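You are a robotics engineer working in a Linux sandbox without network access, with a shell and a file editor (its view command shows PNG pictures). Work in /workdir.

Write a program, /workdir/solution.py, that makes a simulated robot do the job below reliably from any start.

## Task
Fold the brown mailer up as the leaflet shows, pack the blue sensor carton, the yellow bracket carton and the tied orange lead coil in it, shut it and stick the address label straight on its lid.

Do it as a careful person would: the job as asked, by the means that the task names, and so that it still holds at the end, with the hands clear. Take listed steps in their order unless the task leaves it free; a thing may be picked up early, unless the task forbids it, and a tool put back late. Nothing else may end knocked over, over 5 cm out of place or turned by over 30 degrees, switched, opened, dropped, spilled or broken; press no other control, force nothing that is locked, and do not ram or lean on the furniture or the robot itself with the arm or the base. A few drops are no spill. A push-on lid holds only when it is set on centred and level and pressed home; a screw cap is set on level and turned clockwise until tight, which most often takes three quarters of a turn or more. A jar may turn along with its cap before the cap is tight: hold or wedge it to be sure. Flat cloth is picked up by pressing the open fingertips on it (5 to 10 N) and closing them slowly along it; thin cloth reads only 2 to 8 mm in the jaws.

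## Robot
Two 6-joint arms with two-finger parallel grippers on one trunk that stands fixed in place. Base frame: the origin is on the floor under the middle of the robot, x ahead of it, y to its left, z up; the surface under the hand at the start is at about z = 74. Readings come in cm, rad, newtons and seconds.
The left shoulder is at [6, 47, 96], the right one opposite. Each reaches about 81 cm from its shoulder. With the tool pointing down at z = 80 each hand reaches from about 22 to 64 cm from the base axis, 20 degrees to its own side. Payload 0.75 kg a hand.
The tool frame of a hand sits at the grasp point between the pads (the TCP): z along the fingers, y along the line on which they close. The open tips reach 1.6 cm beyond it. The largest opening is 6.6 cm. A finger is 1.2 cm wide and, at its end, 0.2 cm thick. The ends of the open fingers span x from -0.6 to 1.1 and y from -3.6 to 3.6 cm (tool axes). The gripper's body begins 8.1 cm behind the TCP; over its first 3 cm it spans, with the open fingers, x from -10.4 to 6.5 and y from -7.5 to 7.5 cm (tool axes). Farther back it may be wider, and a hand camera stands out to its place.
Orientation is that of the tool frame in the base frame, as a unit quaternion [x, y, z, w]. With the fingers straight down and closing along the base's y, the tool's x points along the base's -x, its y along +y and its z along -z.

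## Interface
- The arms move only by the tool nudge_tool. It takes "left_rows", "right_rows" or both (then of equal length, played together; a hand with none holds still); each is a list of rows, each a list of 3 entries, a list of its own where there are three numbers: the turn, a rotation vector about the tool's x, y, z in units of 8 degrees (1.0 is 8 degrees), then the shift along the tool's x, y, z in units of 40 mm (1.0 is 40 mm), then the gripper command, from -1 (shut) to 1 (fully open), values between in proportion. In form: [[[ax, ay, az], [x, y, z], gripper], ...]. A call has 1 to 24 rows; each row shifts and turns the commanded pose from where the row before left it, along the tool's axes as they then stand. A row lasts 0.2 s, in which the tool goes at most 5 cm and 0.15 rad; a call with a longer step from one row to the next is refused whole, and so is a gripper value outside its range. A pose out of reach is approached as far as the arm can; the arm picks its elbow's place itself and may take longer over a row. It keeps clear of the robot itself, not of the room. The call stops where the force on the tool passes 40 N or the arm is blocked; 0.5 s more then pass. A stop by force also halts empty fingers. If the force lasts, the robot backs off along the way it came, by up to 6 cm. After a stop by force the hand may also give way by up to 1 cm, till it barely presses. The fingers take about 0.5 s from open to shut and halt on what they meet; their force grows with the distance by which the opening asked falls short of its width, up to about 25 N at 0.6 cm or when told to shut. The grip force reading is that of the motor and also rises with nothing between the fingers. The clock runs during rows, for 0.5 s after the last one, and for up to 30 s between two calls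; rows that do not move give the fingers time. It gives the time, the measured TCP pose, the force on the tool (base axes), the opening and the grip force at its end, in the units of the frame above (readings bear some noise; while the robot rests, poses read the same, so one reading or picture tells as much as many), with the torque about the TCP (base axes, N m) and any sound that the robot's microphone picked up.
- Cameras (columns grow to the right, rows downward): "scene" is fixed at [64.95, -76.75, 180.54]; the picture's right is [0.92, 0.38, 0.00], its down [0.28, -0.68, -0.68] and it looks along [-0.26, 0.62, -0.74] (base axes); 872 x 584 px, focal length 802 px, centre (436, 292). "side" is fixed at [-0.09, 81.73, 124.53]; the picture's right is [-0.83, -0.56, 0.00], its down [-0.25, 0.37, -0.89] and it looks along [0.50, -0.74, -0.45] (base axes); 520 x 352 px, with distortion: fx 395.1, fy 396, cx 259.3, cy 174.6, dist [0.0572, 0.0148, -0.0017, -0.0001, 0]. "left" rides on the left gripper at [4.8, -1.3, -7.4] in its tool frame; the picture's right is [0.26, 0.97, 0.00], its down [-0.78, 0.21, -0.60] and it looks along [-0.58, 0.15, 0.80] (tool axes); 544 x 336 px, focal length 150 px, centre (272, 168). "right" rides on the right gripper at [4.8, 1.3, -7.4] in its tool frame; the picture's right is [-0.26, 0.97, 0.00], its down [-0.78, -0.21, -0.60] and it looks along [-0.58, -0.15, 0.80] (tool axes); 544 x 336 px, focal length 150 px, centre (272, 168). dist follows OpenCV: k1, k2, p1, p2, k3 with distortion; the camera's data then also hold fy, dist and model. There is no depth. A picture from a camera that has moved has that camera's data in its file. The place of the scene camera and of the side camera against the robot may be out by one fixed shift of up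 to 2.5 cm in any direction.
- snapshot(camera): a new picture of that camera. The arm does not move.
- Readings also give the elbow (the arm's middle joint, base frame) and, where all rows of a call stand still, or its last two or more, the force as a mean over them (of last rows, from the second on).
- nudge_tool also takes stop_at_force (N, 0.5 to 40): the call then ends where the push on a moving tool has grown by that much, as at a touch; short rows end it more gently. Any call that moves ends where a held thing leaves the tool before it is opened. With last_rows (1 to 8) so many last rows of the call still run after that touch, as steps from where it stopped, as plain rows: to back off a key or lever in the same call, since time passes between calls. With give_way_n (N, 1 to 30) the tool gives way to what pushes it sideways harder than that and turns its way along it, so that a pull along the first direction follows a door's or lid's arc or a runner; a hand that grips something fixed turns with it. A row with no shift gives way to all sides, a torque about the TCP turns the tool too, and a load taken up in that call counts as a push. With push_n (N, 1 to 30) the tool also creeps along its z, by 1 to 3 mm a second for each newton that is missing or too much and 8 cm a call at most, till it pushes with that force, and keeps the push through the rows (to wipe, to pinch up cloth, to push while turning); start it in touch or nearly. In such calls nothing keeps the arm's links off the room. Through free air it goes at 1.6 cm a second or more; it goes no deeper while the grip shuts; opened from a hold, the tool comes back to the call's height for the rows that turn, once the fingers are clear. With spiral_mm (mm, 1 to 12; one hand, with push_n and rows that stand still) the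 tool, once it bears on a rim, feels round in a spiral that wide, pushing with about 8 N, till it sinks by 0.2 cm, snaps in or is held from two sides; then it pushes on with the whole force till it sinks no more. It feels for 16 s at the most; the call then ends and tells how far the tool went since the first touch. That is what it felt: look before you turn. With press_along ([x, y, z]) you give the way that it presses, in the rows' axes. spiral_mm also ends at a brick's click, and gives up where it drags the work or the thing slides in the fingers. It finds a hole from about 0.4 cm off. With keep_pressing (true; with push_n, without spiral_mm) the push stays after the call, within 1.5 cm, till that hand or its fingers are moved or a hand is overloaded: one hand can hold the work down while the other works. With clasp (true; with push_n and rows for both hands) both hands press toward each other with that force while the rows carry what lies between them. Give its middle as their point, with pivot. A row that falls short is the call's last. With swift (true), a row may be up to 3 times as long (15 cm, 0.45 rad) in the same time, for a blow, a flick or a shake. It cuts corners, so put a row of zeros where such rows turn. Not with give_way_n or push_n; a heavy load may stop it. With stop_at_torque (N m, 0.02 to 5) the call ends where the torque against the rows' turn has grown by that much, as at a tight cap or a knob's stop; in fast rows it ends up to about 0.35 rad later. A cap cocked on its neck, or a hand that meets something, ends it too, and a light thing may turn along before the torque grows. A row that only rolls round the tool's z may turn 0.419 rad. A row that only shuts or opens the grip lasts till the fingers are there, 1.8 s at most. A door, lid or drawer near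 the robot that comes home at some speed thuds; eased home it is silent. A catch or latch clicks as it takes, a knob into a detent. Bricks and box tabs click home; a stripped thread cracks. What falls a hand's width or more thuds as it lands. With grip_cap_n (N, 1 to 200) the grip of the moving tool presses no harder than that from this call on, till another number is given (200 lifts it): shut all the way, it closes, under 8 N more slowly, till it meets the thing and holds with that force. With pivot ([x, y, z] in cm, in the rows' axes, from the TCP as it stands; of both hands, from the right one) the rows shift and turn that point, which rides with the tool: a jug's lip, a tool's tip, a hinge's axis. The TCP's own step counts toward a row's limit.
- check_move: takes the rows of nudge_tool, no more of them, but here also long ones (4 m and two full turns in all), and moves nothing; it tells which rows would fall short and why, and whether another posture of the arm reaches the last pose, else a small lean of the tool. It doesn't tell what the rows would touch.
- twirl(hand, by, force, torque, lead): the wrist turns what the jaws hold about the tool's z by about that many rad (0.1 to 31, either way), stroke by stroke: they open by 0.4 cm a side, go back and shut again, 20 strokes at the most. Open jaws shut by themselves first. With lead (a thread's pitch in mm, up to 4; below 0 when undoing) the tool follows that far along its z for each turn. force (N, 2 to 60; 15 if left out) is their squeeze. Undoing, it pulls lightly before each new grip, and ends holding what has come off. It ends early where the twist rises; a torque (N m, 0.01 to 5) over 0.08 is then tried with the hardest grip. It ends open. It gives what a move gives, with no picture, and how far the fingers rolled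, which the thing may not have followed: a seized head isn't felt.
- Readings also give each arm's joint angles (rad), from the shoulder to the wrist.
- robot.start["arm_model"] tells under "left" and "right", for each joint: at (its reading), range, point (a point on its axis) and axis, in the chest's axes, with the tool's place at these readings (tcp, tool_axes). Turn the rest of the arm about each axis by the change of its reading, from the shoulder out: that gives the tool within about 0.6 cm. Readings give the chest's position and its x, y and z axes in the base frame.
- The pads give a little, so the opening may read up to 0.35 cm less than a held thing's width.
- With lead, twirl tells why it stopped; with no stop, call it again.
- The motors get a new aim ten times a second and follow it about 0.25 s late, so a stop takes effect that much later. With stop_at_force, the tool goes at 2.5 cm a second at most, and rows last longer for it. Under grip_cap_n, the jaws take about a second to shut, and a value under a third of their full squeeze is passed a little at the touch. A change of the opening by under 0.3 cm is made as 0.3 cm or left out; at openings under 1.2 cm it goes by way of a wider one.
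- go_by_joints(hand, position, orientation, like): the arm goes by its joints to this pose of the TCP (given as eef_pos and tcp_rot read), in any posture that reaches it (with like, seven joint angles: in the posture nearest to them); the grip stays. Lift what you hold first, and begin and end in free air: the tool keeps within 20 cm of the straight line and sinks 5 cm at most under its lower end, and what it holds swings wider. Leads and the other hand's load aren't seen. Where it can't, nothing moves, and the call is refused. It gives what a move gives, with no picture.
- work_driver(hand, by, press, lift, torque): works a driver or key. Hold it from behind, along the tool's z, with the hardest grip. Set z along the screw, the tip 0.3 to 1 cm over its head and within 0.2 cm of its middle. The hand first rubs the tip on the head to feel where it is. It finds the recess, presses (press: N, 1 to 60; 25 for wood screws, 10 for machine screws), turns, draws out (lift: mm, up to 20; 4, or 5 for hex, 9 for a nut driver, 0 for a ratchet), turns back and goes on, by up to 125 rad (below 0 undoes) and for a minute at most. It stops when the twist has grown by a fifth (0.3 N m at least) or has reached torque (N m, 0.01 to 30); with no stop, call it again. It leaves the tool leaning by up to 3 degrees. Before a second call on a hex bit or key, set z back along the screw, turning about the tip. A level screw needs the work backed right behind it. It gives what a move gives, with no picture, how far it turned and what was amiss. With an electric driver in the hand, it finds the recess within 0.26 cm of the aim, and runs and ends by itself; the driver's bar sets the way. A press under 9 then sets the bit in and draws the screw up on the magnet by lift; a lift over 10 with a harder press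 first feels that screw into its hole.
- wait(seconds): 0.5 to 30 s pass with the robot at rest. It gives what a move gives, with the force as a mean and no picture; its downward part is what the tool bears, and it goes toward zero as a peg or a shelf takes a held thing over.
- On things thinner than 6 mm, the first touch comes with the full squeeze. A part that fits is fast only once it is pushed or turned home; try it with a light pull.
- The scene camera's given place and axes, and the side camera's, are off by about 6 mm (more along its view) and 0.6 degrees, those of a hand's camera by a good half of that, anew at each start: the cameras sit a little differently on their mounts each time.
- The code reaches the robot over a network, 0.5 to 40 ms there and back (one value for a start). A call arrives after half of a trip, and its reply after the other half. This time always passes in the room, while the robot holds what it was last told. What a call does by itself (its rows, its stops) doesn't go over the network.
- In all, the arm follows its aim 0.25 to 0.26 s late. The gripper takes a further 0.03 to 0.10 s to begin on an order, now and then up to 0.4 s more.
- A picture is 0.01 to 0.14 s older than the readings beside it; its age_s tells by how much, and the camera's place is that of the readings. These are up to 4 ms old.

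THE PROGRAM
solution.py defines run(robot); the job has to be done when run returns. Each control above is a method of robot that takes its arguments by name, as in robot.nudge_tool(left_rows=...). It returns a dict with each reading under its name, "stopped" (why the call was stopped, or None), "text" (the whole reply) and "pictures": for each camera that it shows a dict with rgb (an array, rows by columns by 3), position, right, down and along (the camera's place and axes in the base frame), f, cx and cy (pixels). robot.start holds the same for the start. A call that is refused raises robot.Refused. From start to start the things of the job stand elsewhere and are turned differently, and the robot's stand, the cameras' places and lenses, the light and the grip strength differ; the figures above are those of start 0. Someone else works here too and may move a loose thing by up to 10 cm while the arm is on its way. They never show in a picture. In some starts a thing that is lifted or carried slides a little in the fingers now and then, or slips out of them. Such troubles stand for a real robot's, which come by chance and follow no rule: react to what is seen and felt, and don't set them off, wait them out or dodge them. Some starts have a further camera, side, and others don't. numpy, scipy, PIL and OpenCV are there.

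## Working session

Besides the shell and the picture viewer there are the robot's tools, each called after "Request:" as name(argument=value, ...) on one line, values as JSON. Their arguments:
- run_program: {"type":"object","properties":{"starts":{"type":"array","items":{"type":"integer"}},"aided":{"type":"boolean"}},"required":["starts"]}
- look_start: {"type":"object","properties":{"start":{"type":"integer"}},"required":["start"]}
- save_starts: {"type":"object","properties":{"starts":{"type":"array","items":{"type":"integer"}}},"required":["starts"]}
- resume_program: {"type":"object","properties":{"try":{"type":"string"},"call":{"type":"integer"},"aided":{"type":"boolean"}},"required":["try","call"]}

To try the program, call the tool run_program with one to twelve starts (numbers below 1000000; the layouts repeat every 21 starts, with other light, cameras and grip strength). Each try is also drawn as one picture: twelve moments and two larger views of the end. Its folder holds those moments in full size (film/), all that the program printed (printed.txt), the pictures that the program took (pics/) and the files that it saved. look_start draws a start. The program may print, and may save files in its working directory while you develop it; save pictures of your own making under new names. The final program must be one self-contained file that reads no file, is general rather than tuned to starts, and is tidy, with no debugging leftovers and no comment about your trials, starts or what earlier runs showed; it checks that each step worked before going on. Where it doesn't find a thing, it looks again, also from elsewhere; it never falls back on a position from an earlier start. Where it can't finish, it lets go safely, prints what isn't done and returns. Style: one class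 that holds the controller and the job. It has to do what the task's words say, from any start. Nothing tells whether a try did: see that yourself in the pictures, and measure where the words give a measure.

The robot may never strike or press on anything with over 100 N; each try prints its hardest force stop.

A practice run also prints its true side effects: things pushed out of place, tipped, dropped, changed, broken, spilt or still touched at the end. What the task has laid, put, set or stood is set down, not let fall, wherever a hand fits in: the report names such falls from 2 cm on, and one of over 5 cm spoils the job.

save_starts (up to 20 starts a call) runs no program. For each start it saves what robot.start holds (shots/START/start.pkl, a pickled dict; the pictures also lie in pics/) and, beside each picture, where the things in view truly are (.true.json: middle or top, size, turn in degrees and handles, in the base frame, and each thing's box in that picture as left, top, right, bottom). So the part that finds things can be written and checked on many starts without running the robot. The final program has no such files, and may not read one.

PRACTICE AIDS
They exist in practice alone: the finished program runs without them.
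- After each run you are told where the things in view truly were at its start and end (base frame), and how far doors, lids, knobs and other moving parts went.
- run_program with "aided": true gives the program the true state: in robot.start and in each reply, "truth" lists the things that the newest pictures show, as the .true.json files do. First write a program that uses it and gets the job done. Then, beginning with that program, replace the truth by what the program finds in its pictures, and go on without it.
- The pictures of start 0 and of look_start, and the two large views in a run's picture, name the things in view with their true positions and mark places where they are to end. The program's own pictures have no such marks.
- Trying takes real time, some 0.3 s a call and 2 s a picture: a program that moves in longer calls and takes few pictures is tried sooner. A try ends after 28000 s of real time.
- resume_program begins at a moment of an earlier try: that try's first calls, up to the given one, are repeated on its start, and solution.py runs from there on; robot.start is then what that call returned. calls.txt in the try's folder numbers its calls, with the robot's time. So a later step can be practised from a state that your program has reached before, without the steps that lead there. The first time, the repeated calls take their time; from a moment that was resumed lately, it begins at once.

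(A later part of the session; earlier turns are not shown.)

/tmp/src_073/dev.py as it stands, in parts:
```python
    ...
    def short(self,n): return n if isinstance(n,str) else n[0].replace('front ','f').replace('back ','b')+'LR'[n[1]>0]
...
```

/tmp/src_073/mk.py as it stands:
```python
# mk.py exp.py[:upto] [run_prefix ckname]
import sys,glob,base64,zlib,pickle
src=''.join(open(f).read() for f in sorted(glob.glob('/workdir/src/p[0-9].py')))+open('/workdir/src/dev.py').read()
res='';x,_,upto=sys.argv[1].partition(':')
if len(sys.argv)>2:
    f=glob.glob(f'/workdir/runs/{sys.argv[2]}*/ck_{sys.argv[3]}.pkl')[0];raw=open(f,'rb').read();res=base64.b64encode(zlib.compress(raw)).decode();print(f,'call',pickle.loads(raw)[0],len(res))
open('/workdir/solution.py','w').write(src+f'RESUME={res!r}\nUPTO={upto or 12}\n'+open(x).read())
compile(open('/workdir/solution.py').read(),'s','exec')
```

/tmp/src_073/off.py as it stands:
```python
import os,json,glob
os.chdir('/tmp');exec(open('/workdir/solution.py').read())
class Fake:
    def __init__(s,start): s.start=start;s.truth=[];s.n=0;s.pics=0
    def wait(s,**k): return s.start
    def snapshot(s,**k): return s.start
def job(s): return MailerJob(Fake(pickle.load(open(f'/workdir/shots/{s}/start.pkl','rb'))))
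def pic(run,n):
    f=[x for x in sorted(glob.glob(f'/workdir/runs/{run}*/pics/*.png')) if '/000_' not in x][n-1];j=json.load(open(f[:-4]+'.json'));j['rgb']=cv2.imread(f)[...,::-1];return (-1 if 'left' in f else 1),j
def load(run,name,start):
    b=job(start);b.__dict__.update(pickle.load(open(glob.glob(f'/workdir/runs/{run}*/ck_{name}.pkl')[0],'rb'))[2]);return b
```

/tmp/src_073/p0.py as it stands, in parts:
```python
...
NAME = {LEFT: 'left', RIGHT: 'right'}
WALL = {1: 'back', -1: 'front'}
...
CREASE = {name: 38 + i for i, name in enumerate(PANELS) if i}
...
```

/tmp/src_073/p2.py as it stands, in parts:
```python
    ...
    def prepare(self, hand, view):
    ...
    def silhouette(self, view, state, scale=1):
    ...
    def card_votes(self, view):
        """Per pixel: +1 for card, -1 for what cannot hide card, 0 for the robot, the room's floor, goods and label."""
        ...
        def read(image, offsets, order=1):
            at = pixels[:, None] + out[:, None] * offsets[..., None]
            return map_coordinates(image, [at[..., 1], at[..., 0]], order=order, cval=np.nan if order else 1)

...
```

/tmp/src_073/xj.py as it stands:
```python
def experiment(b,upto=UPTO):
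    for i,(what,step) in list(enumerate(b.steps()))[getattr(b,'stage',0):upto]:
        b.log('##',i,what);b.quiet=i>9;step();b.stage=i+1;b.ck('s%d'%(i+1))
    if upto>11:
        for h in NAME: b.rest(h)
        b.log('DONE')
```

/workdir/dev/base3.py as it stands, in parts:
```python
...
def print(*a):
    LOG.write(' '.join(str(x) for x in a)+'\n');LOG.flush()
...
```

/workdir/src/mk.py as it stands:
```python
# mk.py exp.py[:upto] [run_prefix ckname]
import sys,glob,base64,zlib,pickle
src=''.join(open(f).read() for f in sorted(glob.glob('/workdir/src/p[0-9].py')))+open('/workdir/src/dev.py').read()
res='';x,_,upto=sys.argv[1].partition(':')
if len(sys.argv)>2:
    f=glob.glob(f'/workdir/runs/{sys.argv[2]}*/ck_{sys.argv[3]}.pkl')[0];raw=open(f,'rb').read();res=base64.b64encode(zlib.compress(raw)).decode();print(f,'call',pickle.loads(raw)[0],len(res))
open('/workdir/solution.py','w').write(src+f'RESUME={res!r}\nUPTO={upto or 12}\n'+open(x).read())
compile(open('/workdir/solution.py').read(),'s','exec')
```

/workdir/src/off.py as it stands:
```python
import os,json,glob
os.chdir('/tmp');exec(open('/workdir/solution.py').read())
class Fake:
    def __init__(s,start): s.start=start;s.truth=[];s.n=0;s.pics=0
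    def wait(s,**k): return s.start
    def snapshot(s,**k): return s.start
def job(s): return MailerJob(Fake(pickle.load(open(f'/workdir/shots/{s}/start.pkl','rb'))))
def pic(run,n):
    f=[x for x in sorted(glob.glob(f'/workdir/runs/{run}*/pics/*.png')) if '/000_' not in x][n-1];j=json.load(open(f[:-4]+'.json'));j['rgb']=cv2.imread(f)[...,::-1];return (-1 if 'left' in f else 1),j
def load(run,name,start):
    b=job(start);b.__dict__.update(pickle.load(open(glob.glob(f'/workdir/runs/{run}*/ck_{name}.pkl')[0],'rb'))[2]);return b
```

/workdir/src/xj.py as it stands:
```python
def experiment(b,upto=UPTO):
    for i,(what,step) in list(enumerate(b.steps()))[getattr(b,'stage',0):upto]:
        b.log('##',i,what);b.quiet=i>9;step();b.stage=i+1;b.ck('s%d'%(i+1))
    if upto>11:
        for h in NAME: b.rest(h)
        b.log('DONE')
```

```bash
cd /workdir; ./L 190 076_start3 "## 1" | sed -n '1,/## 3/p' | cut -c1-190; ./L 190 076_start19 "## 9" | sed -n '1,/## 10/p'; ./L 190 076_start19 "## 4" | sed -n '1,/## 5/p'
```

```text
/workdir/runs/076_start3
## 1 move the goods aside
 goods 25 pic 14 blue s [44.5 39.3] [0.1] err [ 0.7 -0.4] -3 z 74.9 tilt 0 loc [26. 31.9]
 28 t=37 gripped l tip [26.4 31.1 0.4] err [ 0. -0.1 -0.1] F [-1. 2. 2.] gap 3.49 33.4
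 30 t=42 lower l tip [31.3 38.1 4.2] err [-0.1 -0.2 -0.3] F [ 2. -3. -2.] gap 3.49 33.0
 31 t=43 lower l tip [31.2 38.1 3.1] err [-0.2 -0.2 0.1] F [ 0. -0. 1.] gap 3.49 32.6
 32 t=44 lower l tip [31.4 38.2 0.9] err [-0.1 -0.1 0.1] F [-0. -1. 1.] gap 3.49 32.4
 33 t=45 set down l tip [31.5 37.9 0.7] err [ 0.1 -0.4 0.2] F [-3. 2. 2.] gap 3.49 32.9
 #34 pic15 TRUE [41.2, -1.1] 37.0 
 goods 34 pic 15 blue s [44.5 39.3] [0.1] err [ 0.4 -9. ] 85 z 75.2 tilt 1 loc [31.3 38.7]
 goods 37 pic 16 blue s [44.6 47.8] [0.12] err [ 0.7 -0.6] -1 z 74.9 tilt 0 loc [31.2 38.9]
 goods 41 pic 17 yellow [26.9 31.2] [0.06] err [ 0.5 -0.2] -3 z 74.9 tilt 0 loc [ 7. 35.3]
 44 t=61 gripped l tip [ 8.2 34.7 0.4] err [-0. 0.1 -0.1] F [0. 1. 4.] gap 3.49 32.5
 47 t=68 lower l tip [21. 44.3 4.5] err [-0.2 -0.1 -0. ] F [ 2. -2. -3.] gap 3.49 32.8
 48 t=69 lower l tip [21.1 44.3 3. ] err [-0.2 -0.1 0. ] F [ 0. -1. 2.] gap 3.49 32.6
 49 t=70 lower l tip [21.1 44.2 0.8] err [-0.1 -0.2 0.1] F [-2. 1. 2.] gap 3.49 32.6
 50 t=71 set down l tip [21.2 44.4 0.5] err [-0.2 -0.1 -0. ] F [ 1. -1. 0.] gap 3.49 32.6
 #51 pic18 TRUE [41.2, -1.1] 37.0 
 goods 51 pic 18 yellow [26.9 31.2] [0.06] err [ -5.2 -17. ] -54 z 75.0 tilt 1 loc [21.5 45.6]
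 goods 54 pic 19 yellow [32.6 47.8] [0.09] err [ 0.5 -0.4] -1 z 74.9 tilt 0 loc [21.5 45.6]
 goods 58 pic 20 orange [46. 25.5] [0.09] err [ 0.2 -0.5] -71 z 74.8 tilt 0 loc [19.7 19.6]
 61 t=90 gripped l tip [21.6 18.2 0.6] err [ 0.1 -0.3 0.1] F [-0. -1. -0.] gap 1.23 32.0
 64 t=100 lower l tip [38.7 33.8 4.4] err [-0.1 0.1 -0.1] F [-0. -1. -3.] gap 1.22 31.1
 65 t=101 lower l tip [38.8 33.9 2.9] err [-0. 0.1 -0.1] F [ 1. -0. 2.] gap 1.22 31.0
 66 t=102 lower l tip [38.8 33.8 0.7] err [ 0. 0.1 -0.1] F [ 0. -1. 1.] gap 1.22 31.6
 67 t=103 set down l tip [38.8 33.9 0.5] err [-0. 0.1 0. ] F [-1. 2. 5.] gap 1.22 31.4
 #68 pic21 TRUE [41.2, -1.1] 37.0 
 goods 68 pic 21 orange [46. 25.5] [0.09] err [ -8.1 -23.2] -33 z 74.9 tilt 1 loc [39.6 33.2]
 goods 71 pic 22 orange [54.6 47.7] [0.1] err [ 0.7 -0.7] -27 z 74.8 tilt 0 loc [39.3 33.1]
== ck s2 71 t=107
## 2 lay the blank square
 look pic24 l ok 199 0.25 [41.3 -1.4 35.6] err [ 0.1 -0.3 -1.4] 
 look pic24 r ok 202 0.25 [41.2 -1.5 35.6] err [ 0. -0.4 -1.4] 
!!! stopped in row 22 (left hand): the force on the tool passed its limit at 40 N (the readings are from after the stop)
 82 t=125 dragged l tip [21.2 21.3 0.1] err [0. 0. 0.] F [ 2. -5. 1.] gap 0.0 0.1
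 82 t=125 dragged r tip [-12.4 10. -0.1] err [0. 0. 0.] F [4. 4. 1.] gap 0.0 25.9
 look pic26 l BAD 60 1.88 [ 24.3 6.8 -13.9] err [ -5.5 -1.5 -32.9] 
 look pic26 r ok 165 0.25 [30.3 8.1 17.4] err [ 0.5 -0.2 -1.6] 
blank [ 0.68 30. 8. ] 16.0
 look pic28 l ok 178 0.25 [29.6 8.1 17.1] err [-0.2 -0.2 -1.9] 
 look pic28 r ok 181 0.25 [29.9 8.2 17.6] err [ 0.1 -0.1 -1.4] 
 98 t=146 dragged l tip [18.3 -0. 0.4] err [ 1. 0.9 -0. ] F [-3. 9. 12.] gap 0.0 25.8
 98 t=146 dragged r tip [-5.3 -5.1 -0.2] err [ 0.2 -0.4 -0. ] F [-2. -6. 9.] gap 0.0 26.0
 look pic30 l ok 215 0.25 [ 34.5 5.1 -30.4] err [-0.2 -0.2 -1.4] 
 look pic30 r ok 209 0.25 [ 34.9 5.2 -29.9] err [ 0.2 -0.1 -0.9] 
 111 t=163 dragged l tip [-2.8 16.5 0.4] err [ 0.1 0.5 -0. ] F [-6. -2. 7.] gap 0.0 25.2
 111 t=163 dragged r tip [ -1.2 -10.3 -0.1] err [-0.2 -0.2 -0.1] F [3. 6. 4.] gap 0.0 25.5
 look pic32 l ok 226 0.25 [ 30.8 9. -84.2] err [ 0.1 0. -1.2] 
 look pic32 r ok 206 0.25 [ 31. 8.9 -83.8] err [ 0.3 -0.1 -0.8] 
 124 t=178 dragged l tip [-18.3 6. 0.4] err [-0.2 0.5 -0. ] F [-1. -4. 6.] gap 0.0 26.0
 124 t=178 dragged r tip [18.3 -3.6 -0.1] err [ 0.1 -0.1 -0. ] F [-2. 6. 5.] gap 0.0 23.6
 look pic34 l ok 227 0.25 [ 31.8 9.2 -90.3] err [ 0.1 -0. -0.3] 
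 look pic34 r ok 218 0.25 [ 31.9 9.1 -90.2] err [ 0.2 -0.1 -0.2] 
== ck s3 128 t=181
## 3 raise the back wall
/workdir/runs/076_start19
## 9 pack the goods
 goods 344 pic 74 blue s [52.5 47.4] [0.08] err [ 0.5 -0.4] -2 z 74.9 tilt 0 loc [-44.7 12.4]
 347 t=604 gripped l tip [-44.3 12.7 0.4] err [ 0. -0.1 -0.1] F [ 0. 1. -0.] gap 3.5 32.8
 look pic75 l ok 85 0.50 [ 40.1 2.5 -89.7] err [ 0.1 -0.5 0.3] front=90(90) back=90(89) fearL=90(90) bearL=90(90) outerL=90(90) ridgeL=80(81) innerL=99(99) fearR=90 bearR=90 outerR=90 ridgeR
 351 t=612 lower l tip [-4.1 1. 5.2] err [-0.2 0.4 0.1] F [-3. -2. 1.] gap 3.5 32.6
 352 t=613 lower l tip [-4.2 0.9 3.6] err [-0.3 0.3 -0. ] F [-0. -1. 2.] gap 3.5 32.8
 353 t=614 lower l tip [-4.2 0.9 1.3] err [-0.3 0.3 -0.1] F [-0. -0. 0.] gap 3.5 32.9
 354 t=615 set down l tip [-5.1 0.9 1.1] err [-0.2 0.4 0. ] F [ 6. 3. -2.] gap 3.5 32.7
 #355 pic76 TRUE [40.0, 3.0] -90.0 front=90 back=89 fearL=90 bearL=90 outerL=90 ridgeL=81 innerL=99 innerR=98
 goods 355 pic 76 blue s [52.5 47.4] [0.08] err [11.6 39.6] 66 z 75.7 tilt 12 loc [-5.3 0.9]
 goods 358 pic 77 blue s [40.6 7.8] [0.18] err [-0.1 -0.1] 0 z 75.2 tilt 0 loc [-5.4 0.7]
 goods 362 pic 78 yellow [54.4 58.2] [0.07] err [ 0.4 -0.4] -2 z 74.9 tilt 0 loc [-56. 14.2]
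 365 t=631 gripped l tip [-54.5 14.2 0.3] err [ 0.2 -0.1 -0.2] F [-1. 3. -0.] gap 3.5 32.6
 look pic79 l ok 93 0.50 [ 40. 2.5 -89.7] err [ 0. -0.5 0.3] front=90(90) back=90(89) fearL=90 bearL=90 outerL=90 ridgeL=80(81) innerL=99 fearR=90 bearR=90(90) outerR=90(90) ridgeR=80(81) in
 369 t=640 lower l tip [0.3 1.2 5.1] err [-0.5 0.6 0.3] F [-0. 2. 1.] gap 3.5 32.7
 370 t=641 lower l tip [0.4 1.2 3.3] err [-0.4 0.5 0. ] F [1. 1. 0.] gap 3.5 33.1
 371 t=642 lower l tip [0.2 1.1 0.9] err [-0.5 0.5 -0.2] F [0. 0. 1.] gap 3.5 32.4
 372 t=643 set down l tip [-0.7 0.6 0.6] err [-0.3 0.3 -0.2] F [ 5. 4. -3.] gap 3.5 33.0
 #373 pic80 TRUE [40.0, 3.0] -90.0 front=90 back=89 fearL=90 bearL=90 outerL=90 ridgeL=81 innerL=99 bearR=90 outerR=90 innerR=98
 goods 373 pic 80 yellow [54.4 58.2] [0.07] err [12.4 54.7] 66 z 75.4 tilt 2 loc [-1. 2.]
 goods 376 pic 81 yellow [41.9 3.1] [0.18] err [ 0.1 -0.4] 0 z 75.2 tilt 0 loc [-1. 1.8]
 goods 379 pic 82 orange [41. 49.9] [0.06] err [ 0.4 -0.4] 51 z 74.8 tilt 0 loc [-47.8 0.8]
!!! stopped in row 3 (left hand): the held thing left the tool
 383 t=660 gripped l tip [-49.1 -0.4 0.5] err [-0.4 0. 0. ] F [0. 3. 0.] gap 1.22 32.9
 look pic83 l ok 107 0.50 [ 40. 2.5 -89.6] err [ 0. -0.5 0.4] front=90(90) back=90(89) fearL=90 bearL=90 outerL=90 ridgeL=80(81) innerL=99 fearR=90(90) bearR=90(90) outerR=90(90) ridgeR=80(8
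 387 t=668 lower l tip [ 1.8 -0.3 3.5] err [-1.1 0.3 -1.3] F [-1. -0. 1.] gap 1.22 32.8
 388 t=669 lower l tip [ 2. -0.2 2.5] err [-0.8 0.4 -0.8] F [-2. -1. 1.] gap 1.22 32.9
 389 t=670 lower l tip [ 2.4 -0.1 0.9] err [-0.5 0.4 -0.2] F [-2. -3. 4.] gap 1.22 32.1
 390 t=671 set down l tip [ 2.8 -0.1 0.7] err [-0.4 0.8 -0.1] F [-8. -2. 7.] gap 1.22 32.0
 #391 pic84 TRUE [40.1, 2.8] -90.0 front=90 back=89 fearL=90 innerL=99 fearR=90 bearR=90 outerR=90 ridgeR=81 innerR=98
 goods 391 pic 84 orange [41. 49.9] [0.06] err [ 0.9 51.8] -82 z 75.2 tilt 2 loc [4.4 0. ]
 goods 394 pic 85 orange [39.9 -2.4] [0.1] err [-0.2 -0.5] -82 z 75.1 tilt 0 loc [4.4 0. ]
== ck s10 397 t=686
## 10 shut the lid
/workdir/runs/076_start19
## 4 raise the front wall
 look pic42 l ok 184 0.25 [ 41.4 6.3 -88.5] err [ 0. -0. 0.5] back=89(88) bearL=-23 bearR=-19(-42)
!!! stopped in row 2 (left hand): the force on the tool passed its limit at 40 N (the readings are from after the stop)
 210 t=341 seated l tip [-14.4 -7.9 -0.1] err [ 0.1 0. -0. ] F [-15. -3. 15.] gap 3.59 2.9
 216 t=354 pinch l tip [-9.1 -7.6 2.9] err [0.6 0.3 0.1] F [ 9. 4. -5.] gap 0.19 33.2
 #217 pic43 pinched TRUE [41.0, 6.6] -88.0 tilt 1 back=88 fearL=84 bearR=-42
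 #229 pic44 dwelt TRUE [41.7, 6.7] -90.0 tilt 2 front=151 fearL=-46 bearL=-20 outerL=2 fearR=-38 outerR=-8 ridgeR=2 innerR=4
 look pic46 l ok 277 0.50 [ 41.1 6.9 -89.1] err [-0.1 0.1 -0.1] front=90 back=89 fearL=-6(-6) bearL=-23(-20) fearR=-17(-20) bearR=-19
 look pic46 r ok 282 0.50 [ 41.2 6.9 -88.9] err [-0. 0.1 0.1] front=90 back=89 fearL=-6(-6) bearL=-23(-20) fearR=-19(-20) bearR=-19
 #237 pic47 TRUE [41.2, 6.8] -89.0 fearL=-6 bearL=-20 fearR=-20
== ck s5 237 t=407
## 5 fold the left ears in
```

```bash
cd /workdir; cat src/rec.py; cat > /tmp/r.py <<'E'
import pickle,sys,glob
f=open(glob.glob(f'/workdir/runs/{sys.argv[1]}*')[0]+'/rec.pkl','rb');a,b=int(sys.argv[2]),int(sys.argv[3])
while 1:
    try:n,name,kw,o=pickle.load(f)
    except EOFError:break
    if a<=n<=b:
        print(n,name,{k:(len(v) if isinstance(v,list) else v) for k,v in kw.items()},*[(k[:1]+k.split('_')[-1][:5],v) for k,v in o.items() if k.split('_',1)[-1] in('eef_pos','force') and (k.split('_')[0]+'_rows' in kw)],o.get('stopped') and o['stopped'][:90],[(k,v) for k,v in o.items() if 'reach' in k])
E
python3 /tmp/r.py 076_start3 75 83; python3 /tmp/r.py 076_start19 192 210; grep -A8 '!!! stopped in row 2 ' runs/076_start19/log.txt | cut -c1-150;  grep -B4 '!!! stopped in row 2 ' runs/076_start19/log.txt | cut -c1-150
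```

```text
exec(open('/workdir/src/off.py').read())
import sys
f=open(glob.glob(f'/workdir/runs/{sys.argv[1]}*/rec.pkl')[0],'rb');R={}
while 1:
    try: n,name,kw,out=pickle.load(f);R[n]=name,kw,out
    except EOFError: break
for n in map(int,sys.argv[2].split(',')):
    name,kw,o=R[n]
    for h in('left','right'):
        if h+'_rows' in kw:
            Q=Rotation.from_quat(o[h+'_tcp_rot']).as_matrix();print(n,h,len(kw[h+'_rows']),'shift',(np.sum([r[1] for r in kw[h+'_rows']],0)*4@Q.T).round(2),'pos',o[h+'_eef_pos'],'F',o[h+'_force'],'q',o[h+'_joint angles'][:6] if h+'_joint angles' in o else '',o['stopped'] and o['stopped'][:80])
75 nudge_tool {'left_rows': 5, 'right_rows': 5} ('lpos', [30.66, 22.84, 83.74]) ('lforce', [-2.9, 2.7, -0.2]) ('rpos', [40.85, -11.77, 83.52]) ('rforce', [-2.2, -2.9, -0.1]) None []
76 nudge_tool {'left_rows': 5} ('lpos', [30.74, 22.75, 76.81]) ('lforce', [-0.3, -1.8, 1.5]) None []
77 nudge_tool {'left_rows': 3} ('lpos', [30.69, 22.85, 75.97]) ('lforce', [-2.2, 5.3, 18.1]) None []
78 nudge_tool {'left_rows': 2} ('lpos', [30.68, 22.86, 75.98]) ('lforce', [-0.5, 1.1, 12.4]) None []
79 nudge_tool {'right_rows': 5} ('rpos', [41.24, -12.03, 76.47]) ('rforce', [-1.3, -0.6, 2.1]) None []
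80 nudge_tool {'right_rows': 3} ('rpos', [41.26, -12.04, 75.73]) ('rforce', [-0.6, -0.6, 5.8]) None []
81 nudge_tool {'right_rows': 2} ('rpos', [41.26, -12.05, 75.72]) ('rforce', [-0.4, 1.6, 8.5]) None []
82 nudge_tool {'left_rows': 22, 'right_rows': 22} ('lpos', [45.78, 29.18, 75.77]) ('lforce', [4.5, -2.8, 1.4]) ('rpos', [25.02, -0.62, 75.58]) ('rforce', [0.4, 5.5, 1.0]) stopped in row 22 (left hand): the force on the tool passed its limit at 40 N (the reading [('right hand out of reach, approached as far as the arm can', "row 22 (row 22: the arm would meet the robot's body; short by 0.4 cm and 0.0 rad)")]
83 nudge_tool {'left_rows': 6, 'right_rows': 6} ('lpos', [46.14, 30.55, 84.64]) ('lforce', [-0.4, -0.9, -2.7]) ('rpos', [26.08, -2.0, 84.7]) ('rforce', [0.5, -0.1, -2.3]) None []
192 snapshot {'camera': 'scene'} None []
193 nudge_tool {'right_rows': 24} ('rpos', [39.41, -4.37, 87.57]) ('rforce', [-4.2, -5.3, -0.4]) None []
194 nudge_tool {'right_rows': 3} ('rpos', [39.24, -3.05, 87.5]) ('rforce', [-4.6, -6.7, -0.8]) None []
195 nudge_tool {'right_rows': 8} ('rpos', [39.62, 0.6, 76.54]) ('rforce', [1.2, 1.2, 1.8]) None []
196 nudge_tool {'right_rows': 3} ('rpos', [39.91, 0.5, 75.8]) ('rforce', [-0.4, 0.7, 4.0]) None []
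197 nudge_tool {'right_rows': 2} ('rpos', [39.92, 0.5, 75.77]) ('rforce', [-0.4, 1.4, 9.7]) None []
198 nudge_tool {'right_rows': 2} ('rpos', [39.91, 0.45, 75.76]) ('rforce', [3.7, 5.3, 19.4]) None []
199 nudge_tool {'left_rows': 2} ('lpos', [39.31, 25.57, 85.3]) ('lforce', [0.2, 0.1, 1.2]) None []
200 snapshot {'camera': 'left'} None []
201 nudge_tool {'left_rows': 6} ('lpos', [32.84, 21.5, 76.91]) ('lforce', [0.6, -0.2, 0.6]) None []
202 nudge_tool {'left_rows': 3} ('lpos', [33.28, 21.68, 76.1]) ('lforce', [-7.4, 6.0, 14.9]) None []
203 nudge_tool {'left_rows': 2} ('lpos', [33.32, 21.33, 76.34]) ('lforce', [0.8, 1.5, -2.6]) None []
204 nudge_tool {'left_rows': 2} ('lpos', [33.14, 20.68, 76.38]) ('lforce', [-2.4, 1.9, 1.2]) None []
205 nudge_tool {'left_rows': 2} ('lpos', [33.13, 20.2, 76.3]) ('lforce', [-2.1, 2.6, 2.2]) None []
206 nudge_tool {'left_rows': 3} ('lpos', [32.99, 19.74, 76.1]) ('lforce', [-7.9, 12.6, 15.7]) None []
207 nudge_tool {'left_rows': 2} ('lpos', [33.04, 19.68, 76.08]) ('lforce', [-11.7, 22.0, 25.5]) None []
208 nudge_tool {'left_rows': 2} ('lpos', [33.11, 19.63, 76.09]) ('lforce', [-0.9, 2.3, 3.7]) stopped in row 2 (left hand): the force on the tool passed its limit at 40 N (the readings []
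209 nudge_tool {'right_rows': 1} ('rpos', [39.86, 0.45, 75.74]) ('rforce', [0.2, 0.2, 21.0]) None []
210 nudge_tool {'left_rows': 4} ('lpos', [33.2, 19.59, 76.08]) ('lforce', [-2.9, 14.9, 15.4]) None []
!!! stopped in row 2 (left hand): the force on the tool passed its limit at 40 N (the readings are from after the stop); the commanded pose is now the
  209 t=340 glide l tip [-14.4  -7.9  -0. ] err [-0.   0.1 -0. ] F [-0.  1.  0.] gap 3.5 0.1
  210 t=341 seated l tip [-14.4  -7.9  -0.1] err [ 0.1  0.  -0. ] F [-15.  -3.  15.] gap 3.59 2.9
   lever 0 r 5.0 [-14.43  -7.86  -0.06] [-15.  -3.  15.]
   lever 26 r 4.5 [-13.48  -8.27   1.94] [-4.  2. -1.]
   lever 39 r 4.6 [-12.98  -8.31   2.8 ] [-14.  -3.   5.]
   lever 42 r 4.6 [-12.84  -8.31   2.99] [-12.  -3.   5.]
  216 t=354 pinch l tip [-9.1 -7.6  2.9] err [0.6 0.3 0.1] F [ 9.  4. -5.] gap 0.19 33.2
 #217 pic43 pinched TRUE [41.0, 6.6] -88.0 tilt 1 back=88 fearL=84 bearR=-42
  204 t=335 glide l tip [-15.5  -7.8   0.2] err [-0.2  0.4  0.1] F [-2. -2.  1.] gap 3.5 0.1
  205 t=336 glide l tip [-15.   -7.8   0.2] err [-0.3  0.5  0.2] F [-3. -2.  2.] gap 3.5 0.0
  206 t=337 glide l tip [-14.6  -8.   -0.1] err [-1.   0.4  0.1] F [-13.  -8.  16.] gap 3.57 2.6
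  207 t=338 glide l tip [-14.6  -8.   -0.1] err [-1.6  0.3  0.1] F [-22. -11.  26.] gap 3.65 5.4
!!! stopped in row 2 (left hand): the force on the tool passed its limit at 40 N (the readings are from after the stop); the commanded pose is now the
```

```bash
cd /workdir/src; cat off.py; ls ../runs/076_start3 ../runs/076_start3/pics | head -60 | tr '\n' ' '; cat ../runs/076_start3/pics/$(ls ../runs/076_start3/pics | grep left.json | sed -n 20p); head -5 ../runs/076_start3/calls.txt; grep -n snapshot ../runs/076_start3/calls.txt | sed -n 50,53p
```

```text
import os,json,glob
os.chdir('/tmp');exec(open('/workdir/solution.py').read())
class Fake:
    def __init__(s,start): s.start=start;s.truth=[];s.n=0;s.pics=0
    def wait(s,**k): return s.start
    def snapshot(s,**k): return s.start
def job(s): return MailerJob(Fake(pickle.load(open(f'/workdir/shots/{s}/start.pkl','rb'))))
def pic(run,n):
    f=[x for x in sorted(glob.glob(f'/workdir/runs/{run}*/pics/*.png')) if '/000_' not in x][n-1];j=json.load(open(f[:-4]+'.json'));j['rgb']=cv2.imread(f)[...,::-1];return (-1 if 'left' in f else 1),j
def load(run,name,start):
    b=job(start);b.__dict__.update(pickle.load(open(glob.glob(f'/workdir/runs/{run}*/ck_{name}.pkl')[0],'rb'))[2]);return b
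../runs/076_start3: calls.txt ck_creased.pkl ck_entered.pkl ck_lowered.pkl ck_s1.pkl ck_s10.pkl ck_s2.pkl ck_s3.pkl ck_s4.pkl ck_s5.pkl ck_s6.pkl ck_s7.pkl ck_s8.pkl ck_s9.pkl ck_wings.pkl film film.png fit log.txt pics printed.txt rec.pkl solution.py  ../runs/076_start3/pics: 000_left.json 000_left.png 000_right.json 000_right.png 000_scene.json 000_scene.png 000_side.json 000_side.png 002_left.json 002_left.png 003_right.json 003_right.png 006_left.json 006_left.png 007_right.json 007_right.png 009_left.json 009_left.png 010_right.json 010_right.png 013_left.json 013_left.png 014_right.json 014_right.png 016_left.json 016_left.png 017_right.json 017_right.png 020_left.json 020_left.png 021_right.json 021_right.png 026_left.json 026_left.png {"position": [21.24, 38.98, 99.33], "right": [-0.2558, 0.7209, -0.6441], "down": [0.7838, 0.5448, 0.2983], "along": [0.5659, -0.4285, -0.7044], "f": 149.5, "cx": 272.0, "cy": 168.0, "age_s": 0.098}1 2.1 s nudge_tool
2 2.1 s snapshot
3 2.1 s snapshot
4 5.9 s nudge_tool
5 5.9 s snapshot
238:238 412.6 s snapshot
241:241 417.7 s snapshot
242:242 417.7 s snapshot
251:251 439.1 s snapshot
```

```bash
cd /workdir/src; python3 mk.py xj.py; cat > /tmp/t18.py <<'E'
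exec(open('/workdir/src/off.py').read())
def last_views(b,run,name):
    n,npics,_=pickle.load(open(glob.glob(f'/workdir/runs/{run}*/ck_{name}.pkl')[0],'rb'))
    fs=[x for x in sorted(glob.glob(f'/workdir/runs/{run}*/pics/*.png')) if '/000_' not in x]
    out=[]
    for k in range(npics,0,-1):
        if 'scene' in fs[k-1]: continue
        h,j=pic(run,k);out.append(b.prepare(h,j))
        if len(out)==2: return out
for s in (3,7,15,19):
    run=f'076_start{s}'
    for ck in('s5','s6','s7'):
        b=load(run,ck,s);views=last_views(b,run,ck);votes=[b.card_votes(v) for v in views];o=[]
        for name in[(w+' ear',h) for h in NAME for w in WALL.values()]:
            def merit(a):
                st=b.state.copy();st[CREASE[name]]=np.radians(a)
                return np.array([vo[b.silhouette(v,st)>0].sum() for v,vo in zip(views,votes)])
            base=merit(85);m=[(merit(a)-base) for a in(-45,-30,-15,0,20)]
            i=np.argmax([x.sum() for x in m]);o.append(f'{b.short(name)} {(-45,-30,-15,0,20)[i]} {m[i].astype(int)}')
        print(s,ck,' | '.join(o))
E
python3 /tmp/t18.py
```

```text
3 s5 bearL -30 [127 513] | fearL 20 [-4  0] | bearR -45 [574  99] | fearR -15 [307 207]
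3 s6 bearL 20 [ -35 -117] | fearL 20 [-23   0] | bearR -45 [559  73] | fearR -15 [564  97]
3 s7 bearL 20 [-23 -92] | fearL 20 [-52   0] | bearR -45 [524  54] | fearR 20 [  0 -34]
7 s5 bearL -30 [107 566] | fearL 0 [15  9] | bearR -45 [597 155] | fearR -15 [571 204]
7 s6 bearL 20 [ -27 -155] | fearL 20 [-56   0] | bearR -45 [602 161] | fearR -15 [1103  118]
7 s7 bearL 20 [ -28 -196] | fearL 20 [-61   0] | bearR 20 [-74 -42] | fearR 20 [-29 -62]
15 s5 bearL -30 [112 613] | fearL 0 [0 1] | bearR -45 [615 130] | fearR -15 [438 158]
15 s6 bearL 20 [ -22 -117] | fearL 20 [-43   0] | bearR -45 [621 149] | fearR -15 [869  90]
15 s7 bearL 20 [ -31 -126] | fearL 20 [-51   0] | bearR 20 [-109  -51] | fearR 20 [  0 -70]
19 s5 bearL -30 [133 544] | fearL 0 [-10  38] | bearR -45 [584 141] | fearR -15 [335 189]
19 s6 bearL 20 [ -53 -119] | fearL 20 [-50   0] | bearR -45 [610 155] | fearR -15 [719 111]
19 s7 bearL 20 [ -44 -136] | fearL 20 [-56   0] | bearR 20 [-134  -34] | fearR 20 [  0 -60]
```

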